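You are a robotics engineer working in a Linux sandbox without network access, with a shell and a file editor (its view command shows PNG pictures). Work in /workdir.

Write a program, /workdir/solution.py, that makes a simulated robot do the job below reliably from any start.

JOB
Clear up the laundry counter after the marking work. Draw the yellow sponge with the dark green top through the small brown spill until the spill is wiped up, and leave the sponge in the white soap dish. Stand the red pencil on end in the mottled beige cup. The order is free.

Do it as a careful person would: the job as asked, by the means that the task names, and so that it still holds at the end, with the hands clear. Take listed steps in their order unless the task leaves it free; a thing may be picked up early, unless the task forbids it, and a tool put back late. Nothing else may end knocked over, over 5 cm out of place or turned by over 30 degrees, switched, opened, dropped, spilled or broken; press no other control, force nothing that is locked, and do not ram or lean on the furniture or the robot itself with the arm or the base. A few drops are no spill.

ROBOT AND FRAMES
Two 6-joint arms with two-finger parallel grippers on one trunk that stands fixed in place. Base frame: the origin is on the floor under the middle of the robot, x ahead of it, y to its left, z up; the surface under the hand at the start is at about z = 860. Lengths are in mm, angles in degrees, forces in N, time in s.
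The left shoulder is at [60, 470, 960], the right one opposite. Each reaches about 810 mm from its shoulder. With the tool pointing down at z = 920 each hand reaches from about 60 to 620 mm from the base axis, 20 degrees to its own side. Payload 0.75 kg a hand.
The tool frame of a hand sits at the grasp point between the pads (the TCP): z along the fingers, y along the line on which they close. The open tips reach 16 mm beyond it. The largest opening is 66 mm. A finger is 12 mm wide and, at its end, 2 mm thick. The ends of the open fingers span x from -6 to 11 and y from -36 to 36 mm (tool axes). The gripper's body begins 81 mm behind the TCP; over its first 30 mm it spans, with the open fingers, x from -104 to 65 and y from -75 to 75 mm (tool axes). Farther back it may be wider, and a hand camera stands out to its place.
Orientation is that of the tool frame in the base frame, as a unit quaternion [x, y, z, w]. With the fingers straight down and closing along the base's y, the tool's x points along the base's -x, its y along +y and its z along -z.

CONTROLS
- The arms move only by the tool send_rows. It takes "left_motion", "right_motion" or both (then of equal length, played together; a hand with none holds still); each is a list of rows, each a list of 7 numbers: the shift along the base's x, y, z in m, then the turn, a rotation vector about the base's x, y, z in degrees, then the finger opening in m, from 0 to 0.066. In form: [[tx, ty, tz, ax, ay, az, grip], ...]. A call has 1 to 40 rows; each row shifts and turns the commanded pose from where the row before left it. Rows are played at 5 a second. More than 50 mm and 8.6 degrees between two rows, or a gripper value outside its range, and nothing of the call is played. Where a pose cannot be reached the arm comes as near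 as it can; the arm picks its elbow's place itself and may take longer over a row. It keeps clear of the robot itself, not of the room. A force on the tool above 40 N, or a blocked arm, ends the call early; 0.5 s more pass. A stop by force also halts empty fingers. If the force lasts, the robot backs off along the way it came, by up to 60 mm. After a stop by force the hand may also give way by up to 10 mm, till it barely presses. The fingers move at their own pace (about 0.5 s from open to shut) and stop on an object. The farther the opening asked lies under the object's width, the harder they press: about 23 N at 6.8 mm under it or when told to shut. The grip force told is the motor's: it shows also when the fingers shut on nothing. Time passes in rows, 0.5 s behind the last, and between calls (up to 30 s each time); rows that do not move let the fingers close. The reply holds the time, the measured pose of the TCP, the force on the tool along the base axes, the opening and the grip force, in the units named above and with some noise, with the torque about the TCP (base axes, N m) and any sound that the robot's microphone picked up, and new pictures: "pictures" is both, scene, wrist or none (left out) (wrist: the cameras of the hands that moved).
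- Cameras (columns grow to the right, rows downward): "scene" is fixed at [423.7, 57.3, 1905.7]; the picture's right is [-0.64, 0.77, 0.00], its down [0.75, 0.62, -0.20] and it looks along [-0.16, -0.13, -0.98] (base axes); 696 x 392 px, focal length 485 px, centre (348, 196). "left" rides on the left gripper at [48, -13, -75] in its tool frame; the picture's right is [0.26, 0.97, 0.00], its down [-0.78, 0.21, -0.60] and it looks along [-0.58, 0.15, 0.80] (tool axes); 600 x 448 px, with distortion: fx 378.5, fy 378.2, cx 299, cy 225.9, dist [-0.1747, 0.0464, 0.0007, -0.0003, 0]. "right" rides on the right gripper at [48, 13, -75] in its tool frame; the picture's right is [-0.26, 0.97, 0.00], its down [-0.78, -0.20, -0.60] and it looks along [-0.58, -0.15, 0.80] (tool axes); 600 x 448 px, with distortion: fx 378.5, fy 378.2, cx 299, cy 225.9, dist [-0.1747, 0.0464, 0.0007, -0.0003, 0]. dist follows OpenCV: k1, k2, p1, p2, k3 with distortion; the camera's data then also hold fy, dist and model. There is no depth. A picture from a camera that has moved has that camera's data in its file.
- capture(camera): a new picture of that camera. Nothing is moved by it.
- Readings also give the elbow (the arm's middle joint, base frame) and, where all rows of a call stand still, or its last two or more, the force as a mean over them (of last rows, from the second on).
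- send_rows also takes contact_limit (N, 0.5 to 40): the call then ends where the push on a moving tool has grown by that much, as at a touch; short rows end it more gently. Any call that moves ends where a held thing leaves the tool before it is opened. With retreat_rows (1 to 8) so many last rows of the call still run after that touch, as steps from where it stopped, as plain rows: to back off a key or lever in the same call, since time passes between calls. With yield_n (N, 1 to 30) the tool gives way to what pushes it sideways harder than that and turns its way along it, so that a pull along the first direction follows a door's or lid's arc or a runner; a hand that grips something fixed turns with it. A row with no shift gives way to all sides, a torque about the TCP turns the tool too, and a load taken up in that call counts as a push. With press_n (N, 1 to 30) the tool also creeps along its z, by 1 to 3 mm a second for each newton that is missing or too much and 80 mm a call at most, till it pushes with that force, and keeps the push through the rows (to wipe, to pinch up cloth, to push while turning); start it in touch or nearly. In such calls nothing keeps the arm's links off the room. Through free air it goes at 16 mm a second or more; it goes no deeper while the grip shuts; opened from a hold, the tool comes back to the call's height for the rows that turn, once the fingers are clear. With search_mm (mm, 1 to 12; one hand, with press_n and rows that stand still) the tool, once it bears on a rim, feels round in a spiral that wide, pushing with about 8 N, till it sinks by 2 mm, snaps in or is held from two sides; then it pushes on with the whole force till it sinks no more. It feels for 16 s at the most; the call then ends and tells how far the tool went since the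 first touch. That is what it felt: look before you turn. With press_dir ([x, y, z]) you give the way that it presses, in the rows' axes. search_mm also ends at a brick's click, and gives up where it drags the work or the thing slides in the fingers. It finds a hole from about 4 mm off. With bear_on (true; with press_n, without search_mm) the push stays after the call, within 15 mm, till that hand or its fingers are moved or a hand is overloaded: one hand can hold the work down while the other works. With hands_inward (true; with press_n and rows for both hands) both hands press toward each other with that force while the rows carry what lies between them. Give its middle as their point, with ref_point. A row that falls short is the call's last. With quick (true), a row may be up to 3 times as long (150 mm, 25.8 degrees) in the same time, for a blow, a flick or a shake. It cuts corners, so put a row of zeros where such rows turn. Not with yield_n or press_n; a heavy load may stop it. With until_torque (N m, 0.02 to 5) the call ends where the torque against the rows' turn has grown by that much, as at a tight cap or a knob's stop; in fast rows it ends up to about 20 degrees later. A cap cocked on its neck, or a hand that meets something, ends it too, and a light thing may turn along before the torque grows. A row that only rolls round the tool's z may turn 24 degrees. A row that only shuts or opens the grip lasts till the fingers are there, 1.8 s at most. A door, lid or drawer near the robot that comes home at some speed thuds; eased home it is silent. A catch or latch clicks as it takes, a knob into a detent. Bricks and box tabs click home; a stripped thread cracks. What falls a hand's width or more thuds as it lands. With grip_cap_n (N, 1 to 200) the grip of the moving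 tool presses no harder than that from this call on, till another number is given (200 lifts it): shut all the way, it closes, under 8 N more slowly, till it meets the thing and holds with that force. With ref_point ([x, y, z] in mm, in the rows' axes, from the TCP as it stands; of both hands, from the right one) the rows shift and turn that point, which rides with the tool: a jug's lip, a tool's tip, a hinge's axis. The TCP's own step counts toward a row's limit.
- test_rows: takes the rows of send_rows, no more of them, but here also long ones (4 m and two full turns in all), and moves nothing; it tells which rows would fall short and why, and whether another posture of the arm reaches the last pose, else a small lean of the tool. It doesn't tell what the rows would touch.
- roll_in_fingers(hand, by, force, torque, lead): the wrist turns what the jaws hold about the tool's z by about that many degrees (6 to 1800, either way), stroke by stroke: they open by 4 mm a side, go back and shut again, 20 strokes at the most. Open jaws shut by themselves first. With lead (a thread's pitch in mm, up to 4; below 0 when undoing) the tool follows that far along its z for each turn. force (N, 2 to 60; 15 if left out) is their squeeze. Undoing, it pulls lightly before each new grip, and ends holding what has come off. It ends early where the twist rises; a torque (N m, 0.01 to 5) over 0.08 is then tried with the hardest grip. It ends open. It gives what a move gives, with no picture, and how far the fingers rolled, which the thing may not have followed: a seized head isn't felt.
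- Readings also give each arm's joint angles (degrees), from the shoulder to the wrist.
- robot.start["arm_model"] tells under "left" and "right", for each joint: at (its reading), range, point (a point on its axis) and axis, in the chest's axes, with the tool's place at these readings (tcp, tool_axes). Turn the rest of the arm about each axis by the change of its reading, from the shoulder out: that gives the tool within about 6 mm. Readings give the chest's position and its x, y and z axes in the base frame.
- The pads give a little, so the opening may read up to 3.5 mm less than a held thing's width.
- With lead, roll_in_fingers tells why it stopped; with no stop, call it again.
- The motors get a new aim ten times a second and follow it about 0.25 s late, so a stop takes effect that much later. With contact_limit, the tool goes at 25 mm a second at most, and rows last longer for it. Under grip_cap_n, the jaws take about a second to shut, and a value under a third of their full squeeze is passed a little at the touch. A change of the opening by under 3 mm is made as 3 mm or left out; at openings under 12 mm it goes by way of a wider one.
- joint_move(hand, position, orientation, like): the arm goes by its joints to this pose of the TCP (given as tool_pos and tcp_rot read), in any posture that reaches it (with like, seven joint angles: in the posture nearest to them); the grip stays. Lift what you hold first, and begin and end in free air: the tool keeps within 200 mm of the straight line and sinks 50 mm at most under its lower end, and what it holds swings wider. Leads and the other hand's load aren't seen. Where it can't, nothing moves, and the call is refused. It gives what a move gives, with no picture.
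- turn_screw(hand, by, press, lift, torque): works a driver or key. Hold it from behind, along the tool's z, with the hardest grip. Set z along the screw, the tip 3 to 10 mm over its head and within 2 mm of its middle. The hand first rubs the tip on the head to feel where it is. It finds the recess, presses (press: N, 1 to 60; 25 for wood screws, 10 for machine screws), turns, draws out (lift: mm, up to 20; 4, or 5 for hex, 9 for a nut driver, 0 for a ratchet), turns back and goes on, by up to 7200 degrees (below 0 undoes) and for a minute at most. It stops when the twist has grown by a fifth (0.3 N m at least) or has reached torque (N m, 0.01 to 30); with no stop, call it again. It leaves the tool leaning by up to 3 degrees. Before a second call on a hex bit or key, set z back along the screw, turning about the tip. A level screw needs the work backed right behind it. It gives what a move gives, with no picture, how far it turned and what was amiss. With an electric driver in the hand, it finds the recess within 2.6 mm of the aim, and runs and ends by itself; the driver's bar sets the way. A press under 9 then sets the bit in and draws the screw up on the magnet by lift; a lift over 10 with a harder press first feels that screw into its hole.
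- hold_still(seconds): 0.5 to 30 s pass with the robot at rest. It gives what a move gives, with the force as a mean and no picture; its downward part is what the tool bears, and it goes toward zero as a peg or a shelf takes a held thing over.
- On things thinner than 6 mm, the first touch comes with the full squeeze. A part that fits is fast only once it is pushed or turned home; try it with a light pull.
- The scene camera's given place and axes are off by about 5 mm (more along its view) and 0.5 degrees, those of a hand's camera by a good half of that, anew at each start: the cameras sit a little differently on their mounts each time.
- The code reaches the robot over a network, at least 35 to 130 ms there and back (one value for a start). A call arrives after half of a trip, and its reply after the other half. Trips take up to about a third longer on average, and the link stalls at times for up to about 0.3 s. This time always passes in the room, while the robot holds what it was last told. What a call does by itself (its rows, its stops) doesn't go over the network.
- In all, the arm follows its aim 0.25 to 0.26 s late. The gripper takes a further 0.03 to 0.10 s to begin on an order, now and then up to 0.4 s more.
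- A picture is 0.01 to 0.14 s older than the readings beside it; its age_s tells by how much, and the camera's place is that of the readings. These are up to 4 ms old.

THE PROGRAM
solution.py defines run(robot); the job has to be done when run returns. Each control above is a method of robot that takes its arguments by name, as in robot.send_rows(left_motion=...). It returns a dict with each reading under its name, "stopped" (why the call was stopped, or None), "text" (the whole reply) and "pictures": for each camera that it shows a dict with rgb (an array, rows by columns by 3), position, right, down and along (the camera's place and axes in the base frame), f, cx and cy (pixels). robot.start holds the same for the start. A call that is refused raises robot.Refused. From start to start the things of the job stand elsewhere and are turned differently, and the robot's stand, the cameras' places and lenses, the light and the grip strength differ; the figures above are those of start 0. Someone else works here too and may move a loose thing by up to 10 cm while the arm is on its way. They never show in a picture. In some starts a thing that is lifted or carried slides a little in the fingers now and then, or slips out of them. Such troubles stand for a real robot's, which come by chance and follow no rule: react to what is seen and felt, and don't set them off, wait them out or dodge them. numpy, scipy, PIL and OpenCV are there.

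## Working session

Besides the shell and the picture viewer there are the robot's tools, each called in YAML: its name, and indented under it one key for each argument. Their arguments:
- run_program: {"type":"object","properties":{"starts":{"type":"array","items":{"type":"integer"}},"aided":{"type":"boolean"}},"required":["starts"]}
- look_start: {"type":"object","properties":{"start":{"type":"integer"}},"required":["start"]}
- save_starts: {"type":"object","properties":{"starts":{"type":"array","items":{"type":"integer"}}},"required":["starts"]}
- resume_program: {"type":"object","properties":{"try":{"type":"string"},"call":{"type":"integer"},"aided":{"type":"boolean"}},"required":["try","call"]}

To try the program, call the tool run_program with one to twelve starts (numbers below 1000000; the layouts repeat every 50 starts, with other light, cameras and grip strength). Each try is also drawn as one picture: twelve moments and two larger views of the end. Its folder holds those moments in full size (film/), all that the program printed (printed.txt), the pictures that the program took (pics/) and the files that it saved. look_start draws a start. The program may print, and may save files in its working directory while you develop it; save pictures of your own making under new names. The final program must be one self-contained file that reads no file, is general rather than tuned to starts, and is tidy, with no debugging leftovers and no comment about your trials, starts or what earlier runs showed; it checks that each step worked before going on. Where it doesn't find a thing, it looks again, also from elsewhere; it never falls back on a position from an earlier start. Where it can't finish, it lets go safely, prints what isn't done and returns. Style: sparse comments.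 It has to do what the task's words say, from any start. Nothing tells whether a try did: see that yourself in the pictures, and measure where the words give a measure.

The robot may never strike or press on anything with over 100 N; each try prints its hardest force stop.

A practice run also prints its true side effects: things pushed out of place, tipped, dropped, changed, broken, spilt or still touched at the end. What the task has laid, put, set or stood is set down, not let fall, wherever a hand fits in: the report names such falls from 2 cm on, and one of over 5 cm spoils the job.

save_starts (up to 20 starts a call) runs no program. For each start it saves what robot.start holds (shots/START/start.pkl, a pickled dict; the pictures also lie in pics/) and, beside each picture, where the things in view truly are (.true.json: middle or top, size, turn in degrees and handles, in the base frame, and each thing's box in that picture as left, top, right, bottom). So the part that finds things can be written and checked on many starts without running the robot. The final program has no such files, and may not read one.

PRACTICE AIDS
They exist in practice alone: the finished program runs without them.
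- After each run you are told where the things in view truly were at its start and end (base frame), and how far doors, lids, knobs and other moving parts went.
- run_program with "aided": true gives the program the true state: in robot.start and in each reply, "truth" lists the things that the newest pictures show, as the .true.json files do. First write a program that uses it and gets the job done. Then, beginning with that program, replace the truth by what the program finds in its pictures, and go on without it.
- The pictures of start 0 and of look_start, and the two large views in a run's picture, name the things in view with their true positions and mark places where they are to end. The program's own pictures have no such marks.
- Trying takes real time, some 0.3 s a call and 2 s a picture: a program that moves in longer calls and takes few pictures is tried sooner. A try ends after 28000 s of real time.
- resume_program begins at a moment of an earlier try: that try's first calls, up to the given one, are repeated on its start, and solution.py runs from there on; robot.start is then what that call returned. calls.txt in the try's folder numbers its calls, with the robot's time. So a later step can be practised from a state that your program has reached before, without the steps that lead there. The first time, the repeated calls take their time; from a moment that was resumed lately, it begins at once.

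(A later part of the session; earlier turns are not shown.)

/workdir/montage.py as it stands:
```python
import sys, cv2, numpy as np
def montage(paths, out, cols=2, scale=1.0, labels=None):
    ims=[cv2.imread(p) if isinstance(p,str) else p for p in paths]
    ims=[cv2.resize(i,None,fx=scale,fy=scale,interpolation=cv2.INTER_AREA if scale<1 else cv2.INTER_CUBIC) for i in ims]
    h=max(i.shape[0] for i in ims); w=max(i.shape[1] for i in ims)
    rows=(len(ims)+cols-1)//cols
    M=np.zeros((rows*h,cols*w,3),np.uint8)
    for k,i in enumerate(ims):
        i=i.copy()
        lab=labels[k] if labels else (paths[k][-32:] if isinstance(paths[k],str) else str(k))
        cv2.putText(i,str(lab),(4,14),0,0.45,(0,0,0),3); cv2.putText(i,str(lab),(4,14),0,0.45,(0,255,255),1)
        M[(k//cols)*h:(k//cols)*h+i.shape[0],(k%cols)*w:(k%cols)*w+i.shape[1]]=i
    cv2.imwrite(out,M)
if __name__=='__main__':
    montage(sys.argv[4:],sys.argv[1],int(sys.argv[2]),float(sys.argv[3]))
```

```bash
cd /workdir; cat > tr.py <<'E'
import json,pickle,numpy as np,os
def load(s):
    d=pickle.load(open(f'/workdir/shots/{s}/start.pkl','rb'))
    T={}
    for c in ('scene','left','right'):
        for t in json.load(open(f'/workdir/shots/{s}/pics/000_{c}.true.json'))['things']:
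            T.setdefault(t['name'],t)
    return d,T
STARTS=sorted(int(s) for s in os.listdir('/workdir/shots'))
if __name__=='__main__':
  for s in STARTS:
    d,T=load(s)
    o=f"{s:2d} "
    sp=T.get('sponge')
    if sp:
        c=np.array(sp['corners']); e=c[1]-c[0]; e2=c[2]-c[1]
        o+=f"sp {sp['centre']} {np.linalg.norm(e):.0f}x{np.linalg.norm(e2):.0f} y{np.degrees(np.arctan2(e[1],e[0]))%180:.0f} t{sp['top_z']} | "
    for n in ('soap dish','eye pencil','brush cup'):
        t=T.get(n)
        o+= f"{n[:4]} {[int(x) for x in t['centre']]} {[int(x) for x in t['size']]} y{t['yaw']:.0f} | " if t else 'none | '
    u=T.get('ultrasonic cleaner')
    if u: o+=f"us {u['centre']} {u['yaw']}"
    print(o)
  for s in STARTS:
    d,T=load(s); p=d['pictures']['scene']
    print(s,d['left_tool_pos'],d['right_tool_pos'],d['chest position'],p['position'],p['along'],p['f'],p['rgb'].shape, d['pictures']['left']['f'], d['arm_model']['left']['point'][1], set(T)-{'sponge','soap dish','eye pencil','brush cup','ultrasonic cleaner','ultrasonic cleaner lid','ultrasonic cleaner start button'})
E
python3 tr.py
```

```text
 0 sp [322.0, -251.0, 876.0] 90x60 y21 t892.0 | soap [605, -240, 868] [110, 80, 16] y112 | eye  [315, 38, 864] [9, 130, 9] y175 | brus [364, 184, 905] [72, 70, 90] y58 | us [592.0, 260.0, 920.0] -90.0
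 1 sp [396.0, -84.0, 876.0] 60x89 y72 t892.0 | soap [549, -108, 868] [110, 80, 16] y129 | eye  [455, 183, 864] [9, 130, 9] y-178 | brus [536, 174, 905] [72, 70, 90] y120 | 
 2 sp [364.0, -131.0, 876.0] 60x90 y7 t892.0 | soap [601, -198, 868] [110, 80, 16] y-21 | eye  [314, 135, 864] [9, 130, 9] y-14 | brus [404, 377, 905] [72, 70, 90] y159 | 
 3 sp [391.0, -100.0, 876.0] 60x90 y40 t892.0 | soap [529, -221, 868] [110, 80, 16] y-105 | eye  [490, 125, 864] [9, 130, 9] y-97 | brus [394, 211, 905] [72, 70, 90] y16 | 
 4 sp [373.0, -117.0, 876.0] 90x60 y71 t892.0 | soap [583, -133, 868] [110, 80, 16] y-62 | eye  [306, 59, 864] [9, 130, 9] y-161 | brus [329, 229, 905] [72, 70, 90] y91 | 
 5 sp [410.0, -4.0, 876.0] 89x60 y67 t892.0 | soap [548, -257, 868] [110, 80, 16] y157 | eye  [381, 158, 864] [9, 130, 9] y-113 | brus [565, 187, 905] [72, 70, 90] y49 | 
 6 sp [374.0, -108.0, 876.0] 60x90 y50 t892.0 | soap [545, -167, 868] [110, 80, 16] y132 | eye  [554, 151, 864] [9, 130, 9] y170 | brus [410, 325, 905] [72, 70, 90] y-165 | us [592.0, 410.0, 920.0] -90.0
 7 sp [403.0, -36.0, 876.0] 60x89 y54 t892.0 | soap [633, -194, 868] [110, 80, 16] y170 | eye  [374, 239, 864] [9, 130, 9] y6 | brus [551, 186, 905] [72, 70, 90] y156 | 
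 8 sp [511.0, -101.0, 876.0] 90x61 y73 t892.0 | soap [602, -253, 868] [110, 80, 16] y15 | eye  [434, 99, 864] [9, 130, 9] y88 | brus [380, 189, 905] [72, 70, 90] y35 | 
 9 sp [384.0, -139.0, 876.0] 89x60 y16 t892.0 | soap [604, -171, 868] [110, 80, 16] y60 | eye  [325, 64, 864] [9, 130, 9] y-4 | brus [334, 213, 905] [72, 70, 90] y112 | 
10 sp [449.0, -217.0, 876.0] 89x60 y41 t892.0 | soap [574, -246, 868] [110, 80, 16] y-76 | eye  [377, 57, 864] [9, 130, 9] y-163 | brus [428, 185, 905] [72, 70, 90] y113 | 
11 sp [523.0, -86.0, 876.0] 89x60 y10 t892.0 | soap [589, -214, 868] [110, 80, 16] y-24 | eye  [433, 217, 864] [9, 130, 9] y172 | brus [499, 197, 905] [72, 70, 90] y5 | 
12 sp [378.0, -141.0, 876.0] 62x91 y62 t892.0 | soap [595, -360, 868] [110, 80, 16] y-141 | eye  [353, 46, 864] [9, 130, 9] y22 | brus [367, 225, 905] [72, 70, 90] y-106 | 
13 sp [342.0, -104.0, 876.0] 61x90 y73 t892.0 | soap [482, -234, 868] [110, 80, 16] y142 | eye  [343, 38, 864] [9, 130, 9] y-119 | brus [536, 199, 905] [72, 70, 90] y1 | 
14 sp [335.0, -81.0, 876.0] 90x60 y61 t892.0 | soap [464, -96, 868] [110, 80, 16] y-10 | eye  [344, 193, 864] [9, 130, 9] y-61 | brus [505, 179, 905] [72, 70, 90] y-130 | 
15 sp [309.0, -44.0, 876.0] 66x93 y7 t892.0 | soap [610, -244, 868] [110, 80, 16] y-95 | eye  [435, 128, 864] [9, 130, 9] y-125 | brus [329, 255, 905] [72, 70, 90] y-91 | 
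16 sp [384.0, -56.0, 876.0] 59x90 y33 t892.0 | soap [573, -92, 868] [110, 80, 16] y155 | eye  [379, 67, 864] [9, 130, 9] y-107 | brus [446, 364, 905] [72, 70, 90] y-145 | 
17 sp [339.0, -193.0, 876.0] 90x60 y76 t892.0 | soap [544, -196, 868] [110, 80, 16] y-171 | eye  [353, 98, 864] [9, 130, 9] y135 | brus [512, 216, 905] [72, 70, 90] y40 | 
18 sp [348.0, -151.0, 876.0] 60x90 y69 t892.0 | soap [515, -280, 868] [110, 80, 16] y-125 | eye  [343, 79, 864] [9, 130, 9] y-60 | brus [478, 100, 905] [72, 70, 90] y-43 | 
19 sp [413.0, -89.0, 876.0] 60x89 y67 t892.0 | soap [557, -218, 868] [110, 80, 16] y16 | eye  [532, 156, 864] [9, 130, 9] y10 | brus [342, 279, 905] [72, 70, 90] y73 | 
20 sp [328.0, -136.0, 876.0] 60x91 y11 t892.0 | soap [608, -174, 868] [110, 80, 16] y172 | eye  [324, 142, 864] [9, 130, 9] y15 | brus [421, 257, 905] [72, 70, 90] y-51 | 
21 sp [470.0, -88.0, 876.0] 60x90 y81 t892.0 | soap [458, -229, 868] [110, 80, 16] y12 | eye  [338, 115, 864] [9, 130, 9] y-3 | brus [382, 306, 905] [72, 70, 90] y96 | 
22 sp [325.0, -98.0, 876.0] 90x60 y19 t892.0 | soap [557, -127, 868] [110, 80, 16] y105 | eye  [376, 151, 864] [9, 130, 9] y-74 | brus [378, 280, 905] [72, 70, 90] y128 | us [592.0, 410.0, 920.0] -90.0
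23 sp [404.0, -159.0, 876.0] 89x60 y27 t892.0 | soap [541, -176, 868] [110, 80, 16] y-92 | eye  [329, 156, 864] [9, 130, 9] y124 | brus [385, 288, 905] [72, 70, 90] y140 | 
24 sp [386.0, -20.0, 876.0] 89x59 y70 t892.0 | soap [667, -138, 868] [110, 80, 16] y-26 | eye  [404, 133, 864] [9, 130, 9] y148 | brus [410, 253, 905] [72, 70, 90] y-22 | 
25 sp [496.0, -44.0, 876.0] 62x91 y5 t892.0 | soap [596, -112, 868] [110, 80, 16] y-88 | eye  [364, 77, 864] [9, 130, 9] y-180 | brus [385, 263, 905] [72, 70, 90] y65 | us [592.0, 410.0, 920.0] -90.0
26 sp [530.0, -45.0, 876.0] 89x60 y16 t892.0 | soap [385, -175, 868] [110, 80, 16] y40 | eye  [317, 123, 864] [9, 130, 9] y-11 | brus [489, 262, 905] [72, 70, 90] y144 | us [592.0, 410.0, 920.0] -90.0
27 sp [365.0, -173.0, 876.0] 90x61 y77 t892.0 | soap [525, -134, 868] [110, 80, 16] y7 | eye  [328, 94, 864] [9, 130, 9] y109 | brus [361, 279, 905] [72, 70, 90] y146 | 
28 sp [486.0, -155.0, 876.0] 61x91 y83 t892.0 | soap [643, -279, 868] [110, 80, 16] y77 | eye  [501, 163, 864] [9, 130, 9] y28 | brus [433, 276, 905] [72, 70, 90] y-94 | 
29 sp [360.0, -198.0, 876.0] 61x89 y36 t892.0 | soap [612, -156, 868] [110, 80, 16] y-84 | eye  [478, 127, 864] [9, 130, 9] y-95 | brus [449, 229, 905] [72, 70, 90] y-88 | 
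30 sp [363.0, -90.0, 876.0] 90x60 y67 t892.0 | soap [469, -124, 868] [110, 80, 16] y-87 | eye  [355, 58, 864] [9, 130, 9] y28 | brus [341, 249, 905] [72, 70, 90] y2 | 
31 sp [423.0, -159.0, 876.0] 91x62 y11 t892.0 | soap [530, -310, 868] [110, 80, 16] y-90 | eye  [298, 82, 864] [9, 130, 9] y166 | brus [428, 163, 905] [72, 70, 90] y40 | 
32 sp [398.0, -135.0, 876.0] 59x90 y70 t892.0 | soap [553, -90, 868] [110, 80, 16] y179 | eye  [393, 96, 864] [9, 130, 9] y148 | brus [474, 281, 905] [72, 70, 90] y78 | 
33 sp [381.0, -217.0, 876.0] 90x60 y82 t892.0 | soap [602, -194, 868] [110, 80, 16] y-156 | eye  [367, 97, 864] [9, 130, 9] y-13 | brus [495, 81, 905] [72, 70, 90] y-117 | 
34 sp [361.0, -14.0, 876.0] 60x90 y38 t892.0 | soap [551, -65, 868] [110, 80, 16] y51 | eye  [335, 214, 864] [9, 130, 9] y1 | brus [424, 299, 905] [72, 70, 90] y-164 | us [592.0, 410.0, 920.0] -90.0
35 sp [453.0, -164.0, 876.0] 90x62 y2 t892.0 | soap [585, -150, 868] [110, 80, 16] y-170 | eye  [438, 51, 864] [9, 130, 9] y-86 | brus [547, 127, 905] [72, 70, 90] y72 | 
36 sp [354.0, -45.0, 876.0] 89x59 y48 t892.0 | soap [436, -191, 868] [110, 80, 16] y-19 | eye  [310, 114, 864] [9, 130, 9] y22 | brus [397, 242, 905] [72, 70, 90] y62 | 
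37 sp [480.0, -183.0, 876.0] 60x90 y11 t892.0 | soap [628, -129, 868] [110, 80, 16] y70 | eye  [384, 163, 864] [9, 130, 9] y4 | brus [498, 250, 905] [72, 70, 90] y-180 | 
38 sp [402.0, -189.0, 876.0] 59x90 y12 t892.0 | soap [556, -182, 868] [110, 80, 16] y-93 | eye  [342, 84, 864] [9, 130, 9] y-46 | brus [431, 220, 905] [72, 70, 90] y-143 | 
39 sp [479.0, -171.0, 876.0] 61x90 y81 t892.0 | soap [631, -268, 868] [110, 80, 16] y177 | eye  [430, 148, 864] [9, 130, 9] y-24 | brus [482, 276, 905] [72, 70, 90] y-138 | 
0 [282.2, 67.8, 1136.3] [306.4, -177.7, 1136.7] [0.0, 0.0, 960.1] [ 423.7   57.3 1905.7] [-0.1567 -0.1298 -0.9791] 485.3 (392, 696, 3) 378.5 [60.0, 470.0, 0.0] set()
1 [258.7, 131.6, 1136.3] [270.1, -106.9, 1136.1] [0.0, -0.2, 959.9] [ 393.6  158.7 1824. ] [-0.0374 -0.1452 -0.9887] 538.5 (392, 696, 3) 378.5 [60.0, 470.0, 0.0] set()
2 [257.3, 134.2, 1137.1] [281.7, -69.8, 1135.5] [0.1, -0.0, 959.9] [ 458.5 -101.5 1920.8] [-0.1895  0.1961 -0.9621] 290.4 (392, 696, 3) 378.5 [60.0, 470.0, 0.0] {'green wiping cloth'}
3 [265.6, 117.8, 1136.8] [262.9, -123.3, 1164.1] [-0.0, -0.0, 960.1] [ 544.3 -174.6 1834.2] [-0.2052  0.1847 -0.9611] 493.1 (392, 696, 3) 378.5 [60.0, 470.0, 0.0] set()
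4 [255.1, 139.1, 1167.2] [262.9, -122.4, 1137.0] [0.0, -0.1, 960.1] [ 488.7  158.1 1865. ] [-0.2298 -0.1642 -0.9593] 538.5 (392, 696, 3) 378.5 [60.0, 470.0, 0.0] {'green wiping cloth'}
5 [259.3, 130.6, 1137.1] [263.9, -121.4, 1136.4] [0.0, -0.1, 960.1] [ 627.7   11.1 1864.2] [-0.2511 -0.0603 -0.9661] 499.2 (392, 696, 3) 378.5 [60.0, 470.0, 0.0] {'green wiping cloth'}
6 [309.0, 174.7, 1136.5] [269.2, -108.6, 1135.9] [0.1, 0.1, 960.1] [ 517.8  347.5 1831.5] [-0.0914 -0.3498 -0.9323] 401.0 (392, 696, 3) 378.5 [60.0, 470.0, 0.0] {'green wiping cloth', 'battery charger'}
7 [301.7, 185.8, 1136.8] [280.6, -75.4, 1135.4] [0.0, 0.1, 960.1] [ 572.7  -14.6 1889.7] [-0.2018  0.0476 -0.9783] 425.9 (392, 696, 3) 378.5 [60.0, 470.0, 0.0] {'green wiping cloth'}
8 [261.4, 126.9, 1164.3] [257.9, -133.5, 1136.6] [-0.0, 0.0, 960.2] [ 520.1 -210.8 1877.3] [-0.1824  0.2306 -0.9558] 356.0 (392, 696, 3) 378.5 [60.0, 470.0, 0.0] {'green wiping cloth'}
9 [270.3, 105.7, 1135.9] [267.7, -111.8, 1136.6] [-0.0, -0.1, 959.9] [ 586.4  156.5 1862. ] [-0.2994 -0.1757 -0.9378] 525.8 (392, 696, 3) 378.5 [60.0, 470.0, 0.0] {'green wiping cloth'}
10 [270.5, 106.0, 1136.5] [311.6, -169.9, 1136.3] [0.2, -0.0, 959.9] [ 612.6 -252.7 1818.4] [-0.2613  0.2358 -0.936 ] 459.8 (392, 696, 3) 378.5 [60.0, 470.0, 0.0] {'green wiping cloth'}
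11 [267.5, 112.7, 1137.0] [272.2, -100.1, 1135.9] [-0.2, 0.0, 960.1] [ 730.2  146.8 2172.6] [-0.2539 -0.1248 -0.9591] 538.5 (392, 696, 3) 378.5 [60.0, 470.0, 0.0] set()
12 [274.1, 96.7, 1136.0] [265.1, -117.7, 1136.1] [0.1, -0.1, 960.1] [ 649.8 -280.4 1909.2] [-0.3114  0.2465 -0.9177] 346.1 (392, 696, 3) 378.5 [60.0, 470.0, 0.0] set()
13 [274.6, 95.4, 1136.0] [269.2, -107.8, 1136.8] [0.0, 0.1, 960.1] [ 538.4  -24.4 1872.5] [-0.225   0.072  -0.9717] 520.4 (392, 696, 3) 378.5 [60.0, 470.0, 0.0] {'green wiping cloth'}
14 [258.4, 132.6, 1136.8] [273.4, -97.5, 1136.0] [0.0, -0.1, 960.0] [ 327.1  200.7 1826.4] [ 5.000e-04 -1.971e-01 -9.804e-01] 538.5 (392, 696, 3) 378.5 [60.0, 470.0, 0.0] {'green wiping cloth'}
15 [260.7, 126.8, 1135.8] [277.0, -86.4, 1136.2] [0.1, 0.0, 960.1] [ 623.2 -220.6 1860.6] [-0.3207  0.2537 -0.9126] 346.4 (392, 696, 3) 378.5 [60.0, 470.0, 0.0] set()
16 [310.3, 172.4, 1136.5] [289.0, -47.1, 1134.2] [-0.0, 0.0, 960.0] [ 500.4  144.  1875.1] [-0.1516  0.0062 -0.9884] 512.6 (392, 696, 3) 378.5 [60.0, 470.0, 0.0] set()
17 [273.5, 96.7, 1136.4] [306.9, -177.6, 1159.9] [-0.1, -0.1, 960.1] [ 444.2  -35.1 1872.7] [-0.0986  0.0811 -0.9918] 396.3 (392, 696, 3) 378.5 [60.0, 470.0, 0.0] {'green wiping cloth'}
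18 [271.0, 103.8, 1135.8] [298.6, -190.8, 1136.6] [-0.0, 0.0, 959.9] [ 521.4  -69.4 1833.4] [-0.2467 -0.0346 -0.9685] 517.9 (392, 696, 3) 378.5 [60.0, 470.0, 0.0] {'green wiping cloth'}
19 [265.4, 117.2, 1136.0] [277.2, -85.6, 1136.1] [0.1, 0.2, 959.9] [ 412.   278.4 1866.3] [-0.123  -0.2541 -0.9593] 477.7 (392, 696, 3) 378.5 [60.0, 470.0, 0.0] {'green wiping cloth'}
20 [260.2, 129.9, 1166.0] [275.1, -93.0, 1136.3] [-0.1, 0.1, 960.2] [ 328.6 -125.7 1895.8] [ 0.0615  0.2165 -0.9743] 442.1 (392, 696, 3) 378.5 [60.0, 470.0, 0.0] set()
21 [269.2, 109.3, 1136.4] [274.2, -94.3, 1136.6] [0.0, 0.1, 960.0] [ 498.3  -91.1 1866.8] [-0.2463  0.1767 -0.953 ] 397.4 (392, 696, 3) 378.5 [60.0, 470.0, 0.0] {'green wiping cloth'}
22 [312.3, 168.1, 1136.6] [282.7, -65.0, 1135.7] [0.0, 0.1, 960.1] [ 610.3  250.  1816. ] [-0.3491 -0.2485 -0.9035] 466.8 (392, 696, 3) 378.5 [60.0, 470.0, 0.0] {'green wiping cloth', 'battery charger'}
23 [267.6, 111.9, 1136.1] [275.5, -90.4, 1135.9] [0.0, -0.0, 960.0] [ 418.8  181.9 1889.9] [-0.1171 -0.156  -0.9808] 446.3 (392, 696, 3) 378.5 [60.0, 470.0, 0.0] {'green wiping cloth'}
24 [297.5, 192.8, 1136.6] [283.4, -62.8, 1135.6] [-0.0, -0.1, 960.0] [ 625.2 -188.9 1840.4] [-0.2683  0.2826 -0.9209] 377.9 (392, 696, 3) 378.5 [60.0, 470.0, 0.0] set()
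25 [292.8, 199.4, 1137.1] [278.0, -84.3, 1136.0] [0.1, -0.0, 959.9] [ 280.7 -206.7 1820.7] [ 0.1306  0.3905 -0.9113] 507.3 (392, 696, 3) 378.5 [60.0, 470.0, 0.0] {'green wiping cloth'}
26 [301.6, 185.5, 1136.7] [283.5, -61.9, 1135.4] [0.1, 0.2, 959.9] [ 335.1 -118.1 1874.3] [-0.0266  0.2105 -0.9772] 454.7 (392, 696, 3) 378.5 [60.0, 470.0, 0.0] {'green wiping cloth', 'battery charger'}
27 [265.7, 117.2, 1136.2] [271.2, -102.8, 1136.4] [-0.1, -0.1, 959.9] [ 607.   -13.2 2184.1] [-0.2502  0.0743 -0.9654] 538.5 (392, 696, 3) 378.5 [60.0, 470.0, 0.0] {'green wiping cloth'}
28 [262.3, 124.0, 1136.9] [265.8, -115.7, 1136.4] [-0.1, 0.0, 959.9] [ 329.9  163.3 1911.9] [ 0.1728 -0.227  -0.9584] 441.5 (392, 696, 3) 378.5 [60.0, 470.0, 0.0] set()
29 [259.4, 130.7, 1137.3] [275.4, -90.7, 1136.3] [0.0, -0.1, 960.1] [ 431.8  -61.4 1867.6] [-0.1075 -0.0086 -0.9942] 431.1 (392, 696, 3) 378.5 [60.0, 470.0, 0.0] set()
30 [260.8, 126.4, 1136.3] [277.9, -81.6, 1136.0] [0.1, 0.1, 960.0] [ 545.6 -131.5 1786. ] [-0.3051  0.2913 -0.9067] 396.3 (392, 696, 3) 378.5 [60.0, 470.0, 0.0] {'green wiping cloth'}
31 [284.7, 58.6, 1135.7] [295.9, -195.2, 1137.2] [-0.1, -0.1, 959.9] [ 483.  -357.  1844.9] [-0.1301  0.3164 -0.9397] 396.7 (392, 696, 3) 378.5 [60.0, 470.0, 0.0] {'green wiping cloth'}
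32 [263.3, 123.2, 1136.1] [277.9, -86.4, 1135.9] [-0.0, 0.1, 960.0] [ 494.4  177.1 1831.1] [-0.1889 -0.1468 -0.971 ] 415.8 (392, 696, 3) 378.5 [60.0, 470.0, 0.0] {'green wiping cloth'}
33 [275.8, 92.3, 1136.0] [262.1, -123.9, 1157.5] [0.1, 0.0, 959.9] [ 535.6 -259.8 1826. ] [-0.1663  0.2809 -0.9452] 465.6 (392, 696, 3) 378.5 [60.0, 470.0, 0.0] set()
34 [296.8, 193.2, 1137.5] [300.7, -470.0, 1158.6] [-0.0, -0.0, 959.8] [ 429.3 -196.3 1946.1] [-0.1326  0.2853 -0.9492] 528.2 (392, 696, 3) 378.5 [60.0, 470.0, 0.0] {'towel warmer door', 'green wiping cloth', 'battery charger'}
35 [263.6, 121.8, 1136.3] [306.8, -177.0, 1137.1] [0.0, -0.2, 960.0] [ 489.1   44.8 1826.3] [-0.1111 -0.087  -0.99  ] 473.5 (392, 696, 3) 378.5 [60.0, 470.0, 0.0] {'green wiping cloth'}
36 [266.8, 115.5, 1137.0] [272.0, -101.0, 1135.7] [-0.1, 0.0, 960.1] [ 454.3  311.5 2162.9] [-0.1203 -0.2028 -0.9718] 538.5 (392, 696, 3) 378.5 [60.0, 470.0, 0.0] {'green wiping cloth'}
37 [304.8, 180.0, 1136.4] [280.1, -77.0, 1135.8] [0.1, 0.1, 960.0] [ 487.6   92.6 1862.1] [-0.106  -0.1014 -0.9892] 439.4 (392, 696, 3) 378.5 [60.0, 470.0, 0.0] {'green wiping cloth'}
38 [263.6, 121.0, 1157.1] [260.1, -128.6, 1136.8] [0.0, -0.3, 960.0] [ 552.2 -168.2 1832.4] [-0.1884  0.2191 -0.9574] 470.8 (392, 696, 3) 378.5 [60.0, 470.0, 0.0] {'green wiping cloth'}
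39 [272.3, 100.9, 1135.6] [259.3, -130.0, 1136.5] [-0.0, 0.1, 959.9] [ 547.1  187.8 1891.4] [-0.1368 -0.1679 -0.9763] 471.9 (392, 696, 3) 378.5 [60.0, 470.0, 0.0] set()
```

```bash
cd /workdir; python3 montage.py tmp/m2.png 3 0.9 $(for i in 12 13 14 15 16 17 18 19 20 21 22 23; do echo shots/$i/pics/000_scene.png; done); python3 montage.py tmp/m3.png 4 0.75 $(for i in 1 2 3 4 5 6; do echo shots/$i/pics/000_right.png shots/$i/pics/000_left.png; done)
```

```text
(no output)
```

View /workdir/tmp/m2.png

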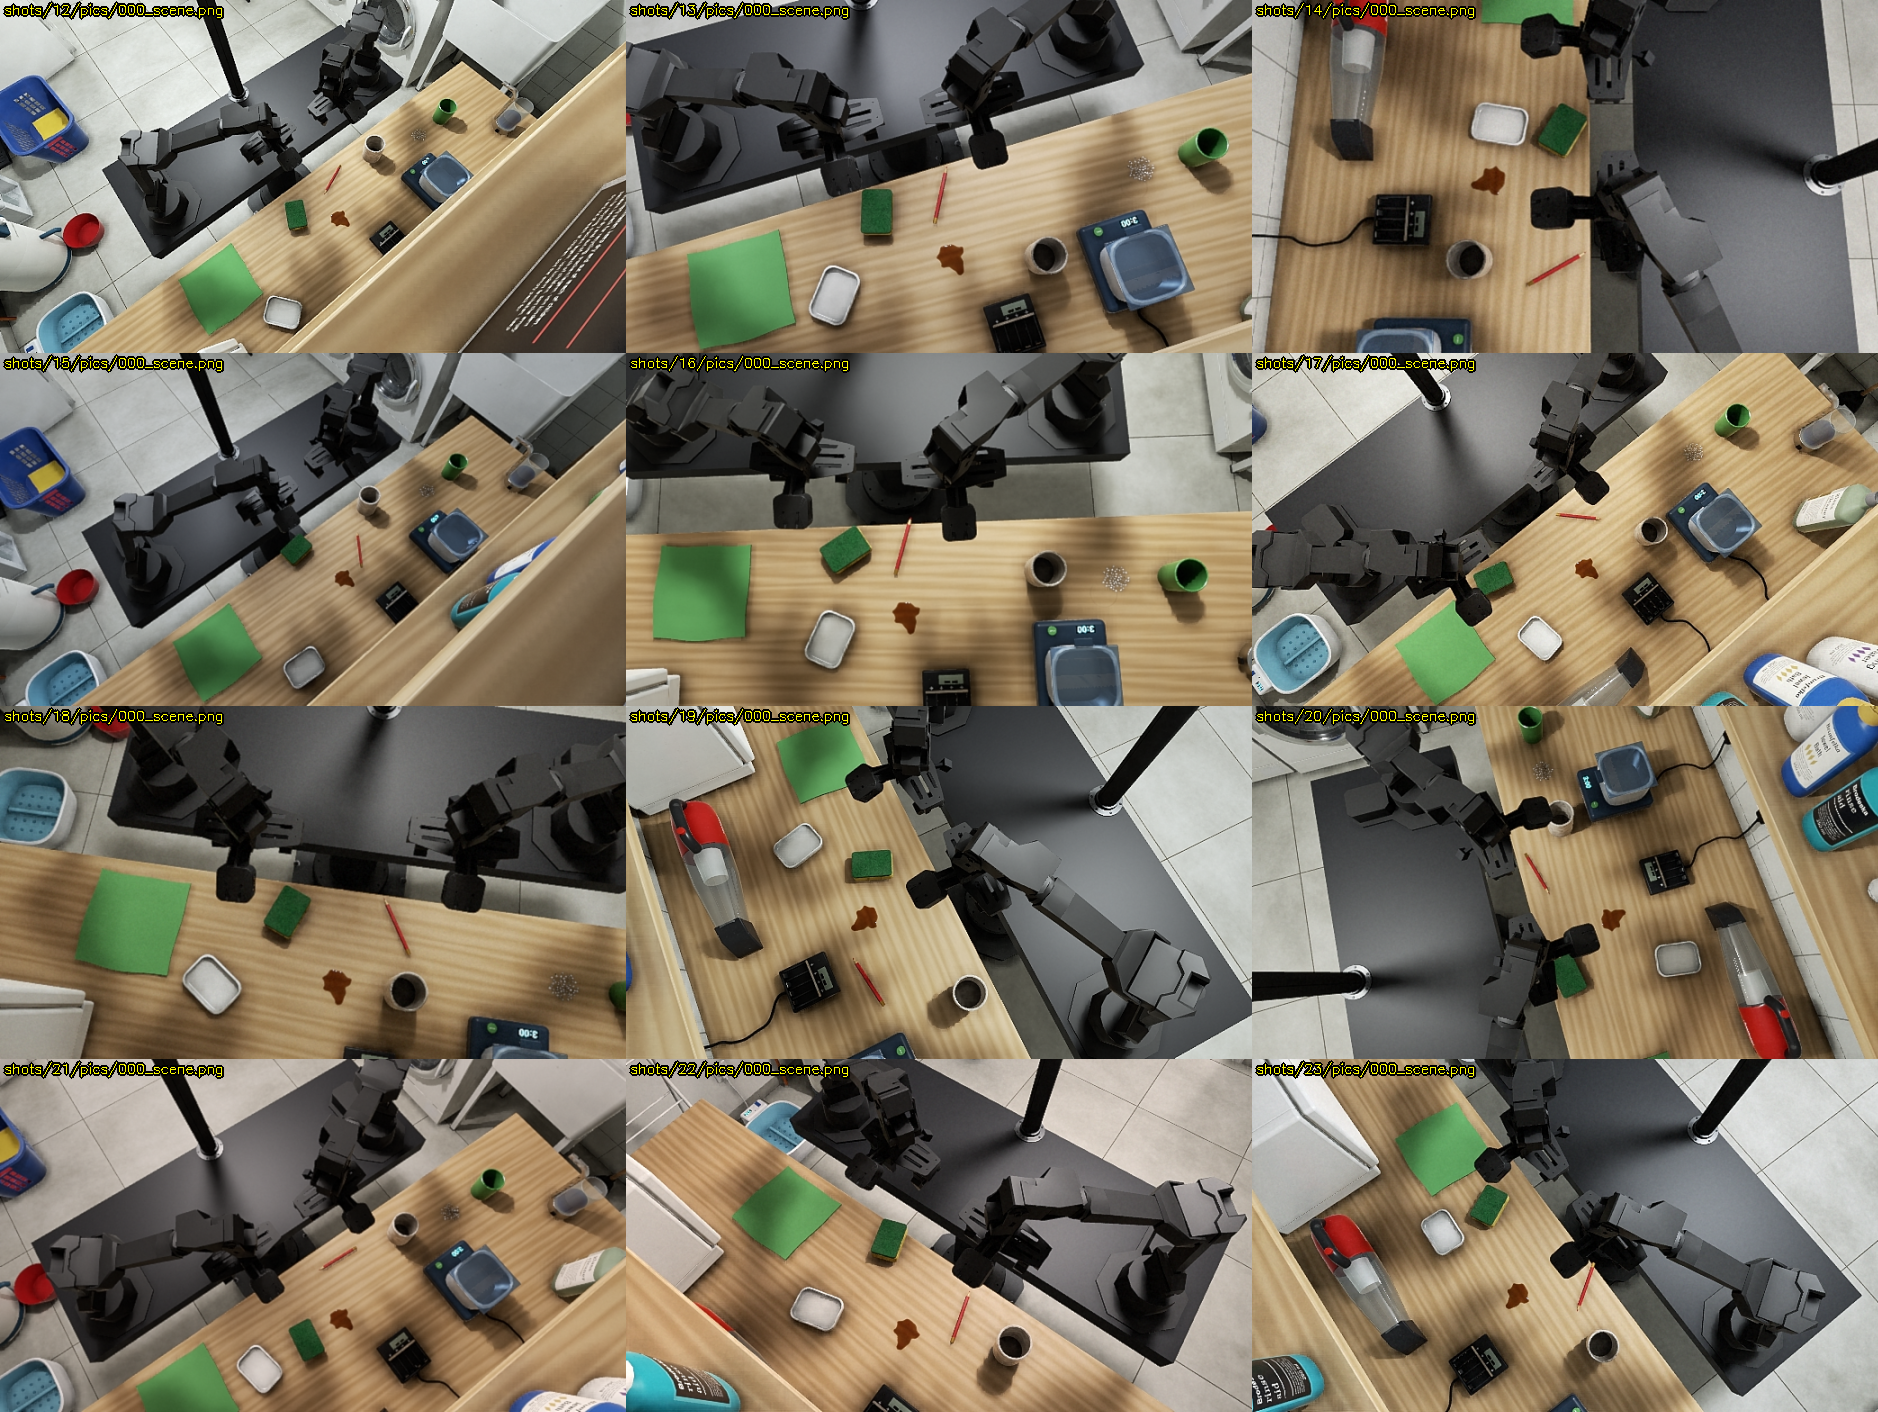

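View /workdir/tmp/m3.png

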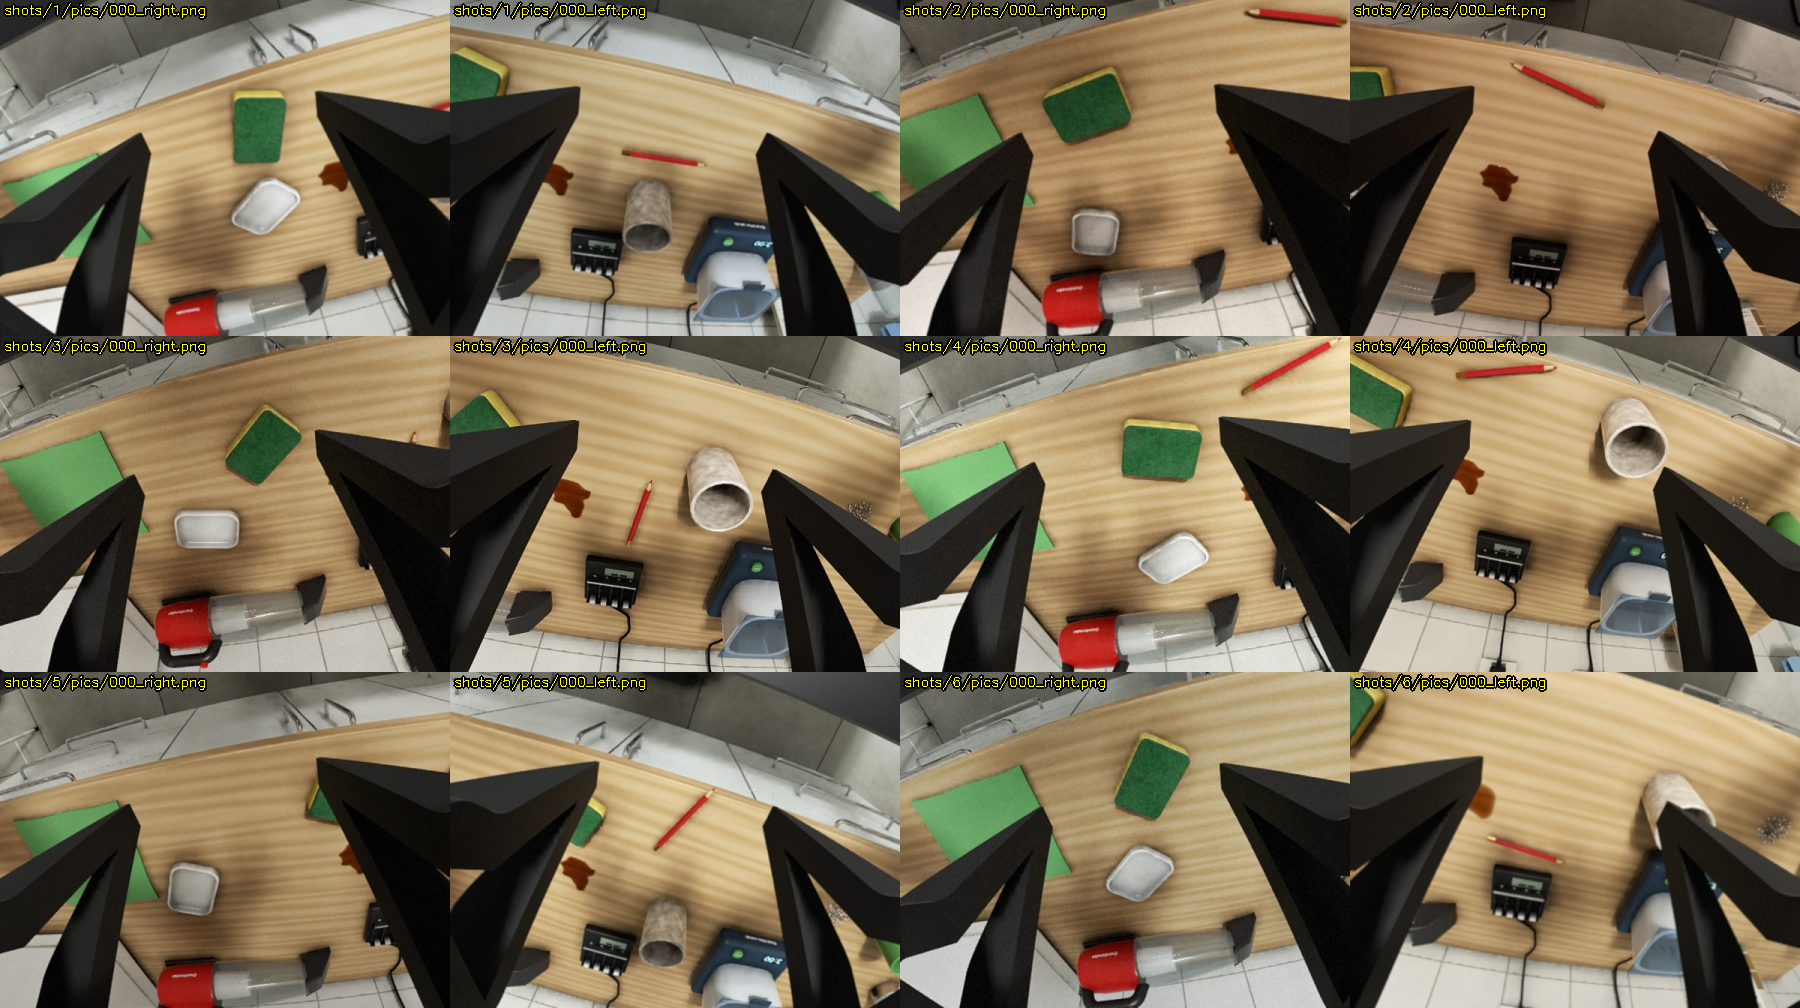

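```bash
cd /workdir; cat > pnp.py <<'E'
import json,pickle,numpy as np,cv2
from scipy.spatial.transform import Rotation as Rot
from scipy.optimize import least_squares
def camR(p):
    R=np.array([p['right'],p['down'],p['along']],float).T
    u,s,v=np.linalg.svd(R); return u@v
def proj(p,R,c,X):
    q=(np.asarray(X,float)-c)@R
    x=q[...,0]/q[...,2]; y=q[...,1]/q[...,2]
    if 'dist' in p:
        k1,k2,p1,p2,k3=p['dist']; r=x*x+y*y; g=1+k1*r+k2*r*r
        x,y=x*g+2*p1*x*y+p2*(r+2*x*x), y*g+p1*(r+2*y*y)+2*p2*x*y
    return np.stack([p['f']*x+p['cx'],p.get('fy',p['f'])*y+p['cy']],-1)
def obb(t):
    s=np.array(t['size'])/2; R=Rot.from_euler('z',t['yaw'],degrees=True).as_matrix()
    return np.array([[a,b,c] for a in(-1,1) for b in(-1,1) for c in(-1,1)])*s@R.T+t['centre']
if __name__=='__main__':
  from tr import *
  for s in [0,1,6]:
    d,T=load(s)
    for cam in('scene','left','right'):
        p=d['pictures'][cam]; R=camR(p); c=p['position']
        for t in json.load(open(f'shots/{s}/pics/000_{cam}.true.json'))['things']:
            if 'size' in t and 'box' in t:
                uv=proj(p,R,c,obb(t)); print(s,cam,t['name'],np.r_[uv.min(0),uv.max(0)].round(),t['box'])
E
python3 pnp.py
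```

```text
0 scene soap dish [152. 246. 217. 299.] [153, 250, 212, 298]
0 scene eye pencil [350. 228. 397. 274.] [350, 230, 375, 254]
0 scene brush cup [391. 291. 443. 340.] [396, 298, 438, 337]
0 scene ultrasonic cleaner [310. 367. 441. 522.] [355, 374, 395, 392]
0 left soap dish [-50. 215.  56. 278.] [-20, 241, 36, 276]
0 left eye pencil [179.  34. 324.  92.] [184, 41, 323, 100]
0 left brush cup [337.  98. 465. 241.] [351, 126, 444, 238]
0 left ultrasonic cleaner [305. 248. 485. 422.] [302, 265, 433, 408]
0 right soap dish [260. 245. 367. 324.] [258, 257, 351, 325]
0 right eye pencil [473. -27. 626.   1.] [449, -17, 542, 11]
1 scene soap dish [190. 120. 267. 191.] [200, 132, 267, 194]
1 scene eye pencil [305. 263. 330. 338.] [310, 271, 333, 344]
1 scene brush cup [232. 278. 300. 342.] [246, 294, 296, 341]
1 left eye pencil [238. 208. 353. 238.] [229, 200, 343, 222]
1 left brush cup [227. 244. 310. 350.] [230, 239, 297, 337]
1 right soap dish [305. 220. 413. 310.] [309, 236, 400, 313]
1 right eye pencil [542. 134. 657. 171.] [574, 129, 616, 148]
1 right brush cup [542. 175. 663. 293.] [580, 263, 617, 274]
6 scene soap dish [264. 133. 315. 178.] [270, 136, 315, 175]
6 scene eye pencil [310. 244. 316. 299.] [313, 244, 319, 298]
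6 scene brush cup [370. 303. 419. 351.] [379, 308, 415, 344]
6 scene battery charger [245. 253. 301. 308.] [250, 254, 303, 306]
6 scene ultrasonic cleaner [265. 343. 375. 454.] [277, 344, 369, 392]
6 left eye pencil [169. 220. 276. 266.] [182, 218, 287, 256]
6 left brush cup [373. 138. 483. 252.] [389, 132, 488, 236]
6 left battery charger [171. 259. 258. 344.] [186, 255, 270, 333]
6 left ultrasonic cleaner [338. 238. 531. 415.] [352, 240, 499, 388]
6 right soap dish [263. 230. 367. 317.] [275, 231, 365, 306]
```

```bash
cd /workdir; cat > solution.py <<'E'
import numpy as np, pickle, os
from scipy.spatial.transform import Rotation as Rot
DOWN=np.diag([-1.,1,-1])
def run(robot):
    print(os.getcwd(), os.listdir('.'), os.path.exists('/workdir/tr.py'))
    log=[]; S={'r':robot.start}
    def pose(h): return np.array(S['r'][h+'_tool_pos']), Rot.from_quat(S['r'][h+'_tcp_rot']).as_matrix()
    def send(h,rows,tag,**k):
        r=robot.send_rows(**{h+'_motion':rows},**k); S['r']=r; log.append((tag,h,rows,r))
        p,R=pose(h)
        print(tag,h,'t',r['clock'],p,(Rot.from_matrix(R@DOWN.T).as_rotvec(degrees=True)).round(1),r[h+'_ft_force'],r['stopped'],flush=True)
        return r
    def rel(h,d,w=(0,0,0),g=66,tag='',step=30,hold=0,**k):
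        n=int(max(1,np.ceil(np.linalg.norm(d)/step),np.ceil(np.linalg.norm(w)/7)))
        return send(h,[[*(np.array(d)/n/1000),*(np.array(w)/n),g/1000]]*n+[[0,0,0,0,0,0,g/1000]]*hold,f'{tag} {d} {w}',**k)
    r=rel('right',(0,0,0)); print(r['text']); print(r.keys())
    rel('right',(0,0,0),hold=4)
    rel('left',(0,330,0),pictures='scene')
    rel('right',(50,0,0),pictures='wrist')
    rel('right',(50,0,0),pictures='wrist')
    rel('right',(0,50,0),pictures='wrist')
    rel('right',(0,0,-50),pictures='wrist')
    rel('right',(0,0,-50),pictures='wrist')
    rel('right',(0,0,-50),pictures='both')
    for d in [(2,0,0)]*4+[(-2,0,0)]*6+[(0,2,0)]*4+[(0,-2,0)]*6+[(0,0,2)]*5+[(0,0,-2)]*6:
        rel('right',d)
    rel('right',(0,0,0),hold=5)
    rel('right',(0,0,0),(0,0,45),pictures='wrist')
    rel('right',(0,0,0),(0,0,45),pictures='wrist')
    rel('right',(0,0,0),(0,0,-135),pictures='wrist')
    rel('right',(0,0,0),(0,0,45),pictures='wrist')
    rel('right',(-50,-50,0),pictures='wrist')
    rel('right',(-30,-50,0),pictures='wrist')
    rel('right',(0,0,0),g=30,hold=2,pictures='wrist')
    rel('right',(0,0,0),g=0,hold=2,pictures='wrist')
    rel('right',(0,0,100),g=66)
    r=rel('right',(0,-250,0),pictures='scene')
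    print(robot.test_rows(left_motion=[[0.1,-0.2,-0.15,0,-60,0,0.066]]))
    pickle.dump((robot.start,log),open('log.pkl','wb'))
E
```

```text
(no output)
```

run_program:
  starts: [0]
  aided: true

```text
start 0: the program ran to its end; ended at 58 s after 52 calls; force stops 0; side effects: bath sponge was laid on the spill, not wiped over it; picture: runs/003_start0/film.png
truly, at the start (base frame, mm): sponge middle [322.0, -251.0, 876.0]; soap dish middle [605.0, -240.0, 868.0], turned 112.0 degrees; eye pencil middle [315.0, 38.0, 864.0], turned 175.0 degrees; brush cup middle [364.0, 184.0, 905.0], turned 58.0 degrees; ultrasonic cleaner start button middle [521.0, 220.0, 909.0], slid to -0.0 (shut 0.0, open 4.0); ultrasonic cleaner lid middle [608.0, 260.0, 984.0], turned to -0.0 degrees (shut 0.0, open 105.0); ultrasonic cleaner middle [592.0, 260.0, 920.0], turned -90.0 degrees
truly, at the end (base frame, mm): sponge middle [322.0, -251.0, 876.0]; soap dish middle [605.0, -240.0, 868.0], turned 112.0 degrees; eye pencil middle [315.0, 38.0, 864.0], turned 175.0 degrees; brush cup middle [364.0, 184.0, 905.0], turned 58.0 degrees; green wiping cloth middle [412.0, -522.0, 863.0], its own corners [[313.0, -418.0, 863.0], [307.0, -616.0, 863.0], [506.0, -622.0, 864.0], [512.0, -425.0, 865.0]], 100% lying open; mixing cup middle [420.0, 500.0, 903.0], turned -90.0 degrees; towel warmer door middle [577.0, -761.0, 1059.0], turned to 0.0 degrees (shut 0.0, open 110.0); ultrasonic cleaner start button middle [521.0, 220.0, 909.0], slid to -0.0 (shut 0.0, open 4.0); ultrasonic cleaner lid middle [608.0, 260.0, 984.0], turned to -0.0 degrees (shut 0.0, open 105.0); ultrasonic cleaner middle [592.0, 260.0, 920.0], turned -90.0 degrees; hand vacuum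 power button middle [750.0, -389.0, 1012.0], slid to -0.0 (shut 0.0, open 2.0)
truly, parts that move: ultrasonic cleaner start button slides from 0 (shut) to 4 (open) mm: -0 at the start, -0 to -0 on the way, -0 at the end; ultrasonic cleaner lid turns from 0 (shut) to 105 (open) degrees: -0 at the start, -0 to -0 on the way, -0 at the end; battery charger spring contact slides from 0 (shut) to 4 (open) mm: -0 at the start, -0 to -0 on the way, -0 at the end; hand vacuum power button slides from 0 (shut) to 2 (open) mm: -0 at the start, -0 to -0 on the way, -0 at the end; towel warmer door turns from 0 (shut) to 110 (open) degrees: 0 at the start, 0 to 0 on the way, 0 at the end
3 -253.3  980.5] [-0.9  1.   0.2] [11.7, 11.0, 2.2] None
 (0, 0, 0) (0, 0, 0) right t 53.9 [ 319.3 -253.5  980.2] [-0.9  0.9  0.2] [11.2, 10.6, 2.9] None
 (0, 0, 100) (0, 0, 0) right t 55.2 [ 320.2 -251.7 1073.1] [-1.1  1.3  0.2] [-0.4, -0.6, -9.5] None
 (0, -250, 0) (0, 0, 0) right t 57.7 [ 320.7 -501.2 1085.4] [0.3 0.6 0.3] [0.6, 0.8, -2.7] None
{'stopped': None, 'text': 'every row is in reach', 'every row is in reach': '', 'truth': [{'name': 'sponge', 'centre': [322.0, -251.0, 876.0], 'corners': [[353.0, -207.0, 863.0], [269.0, -239.0, 863.0], [291.0, -295.0, 863.0], [375.0, -263.0, 863.0]], 'top_z': 892.0}, {'name': 'soap dish', 'centre': [605.0, -240.0, 868.0], 'size': [110.0, 80.0, 16.0], 'yaw': 112.0, 'tilt': 0, 'foot_top_z': [860.0, 876.0]}, {'name': 'eye pencil', 'centre': [315.0, 38.0, 864.0], 'size': [9.0, 130.0, 9.0], 'yaw': 175.0, 'tilt': 0, 'foot_top_z': [860.0, 869.0]}, {'name': 'brush cup', 'centre': [364.0, 184.0, 905.0], 'size': [72.0, 70.0, 90.0], 'yaw': 58.0, 'tilt': 0, 'foot_top_z': [860.0, 950.0]}, {'name': 'green wiping cloth', 'centre': [412.0, -522.0, 863.0], 'corners':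 [[313.0, -418.0, 863.0], [307.0, -616.0, 863.0], [506.0, -622.0, 864.0], [512.0, -425.0, 865.0]], 'top_z': 865.0, 'own_corners': [[313.0, -418.0, 863.0], [307.0, -616.0, 863.0], [506.0, -622.0, 864.0], [512.0, -425.0, 865.0]], 'lies_open': 1.0}, {'name': 'mixing cup', 'centre': [420.0, 500.0, 903.0], 'size': [68.0, 66.0, 85.0], 'yaw': -90.0, 'tilt': 0, 'foot_top_z': [860.0, 945.0]}, {'name': 'towel warmer door', 'centre': [577.0, -761.0, 1059.0], 'handles': [[523.0, -935.0, 1060.0]], 'moves': 'turns', 'axis': [0.0, 0.0, -1.0], 'pivot': [563.0, -552.0, 1030.0], 'now': 0.0, 'shut_open': [0.0, 110.0]}, {'name': 'ultrasonic cleaner start button', 'centre': [521.0, 220.0, 909.0], 'handles': [[521.0, 220.0, 912.0]], 'moves': 'slides', 'axis': [0.0, 0.0, -1.0], 'now': -0.0, 'shut_open': [0.0, 4.0]}, {'name': 'ultrasonic cleaner lid', 'centre': [608.0, 260.0, 984.0], 'handles': [[536.0, 260.0, 984.0]], 'moves': 'turns', 'axis': [0.0, 1.0, 0.0], 'pivot': [676.0, 260.0, 982.0], 'now': -0.0, 'shut_open': [0.0, 105.0]}, {'name': 'ultrasonic cleaner', 'centre': [592.0, 260.0, 920.0], 'size': [150.0, 180.0, 121.0], 'yaw': -90.0, 'tilt': 0, 'foot_top_z': [860.0, 981.0]}, {'name': 'hand vacuum power button', 'centre': [750.0, -389.0, 1012.0], 'handles': [[750.0, -389.0, 1014.0]], 'moves': 'slides', 'axis': [0.0, -0.02, -1.0], 'now': -0.0, 'shut_open': [0.0, 2.0]}], 'pictures': {}}
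```

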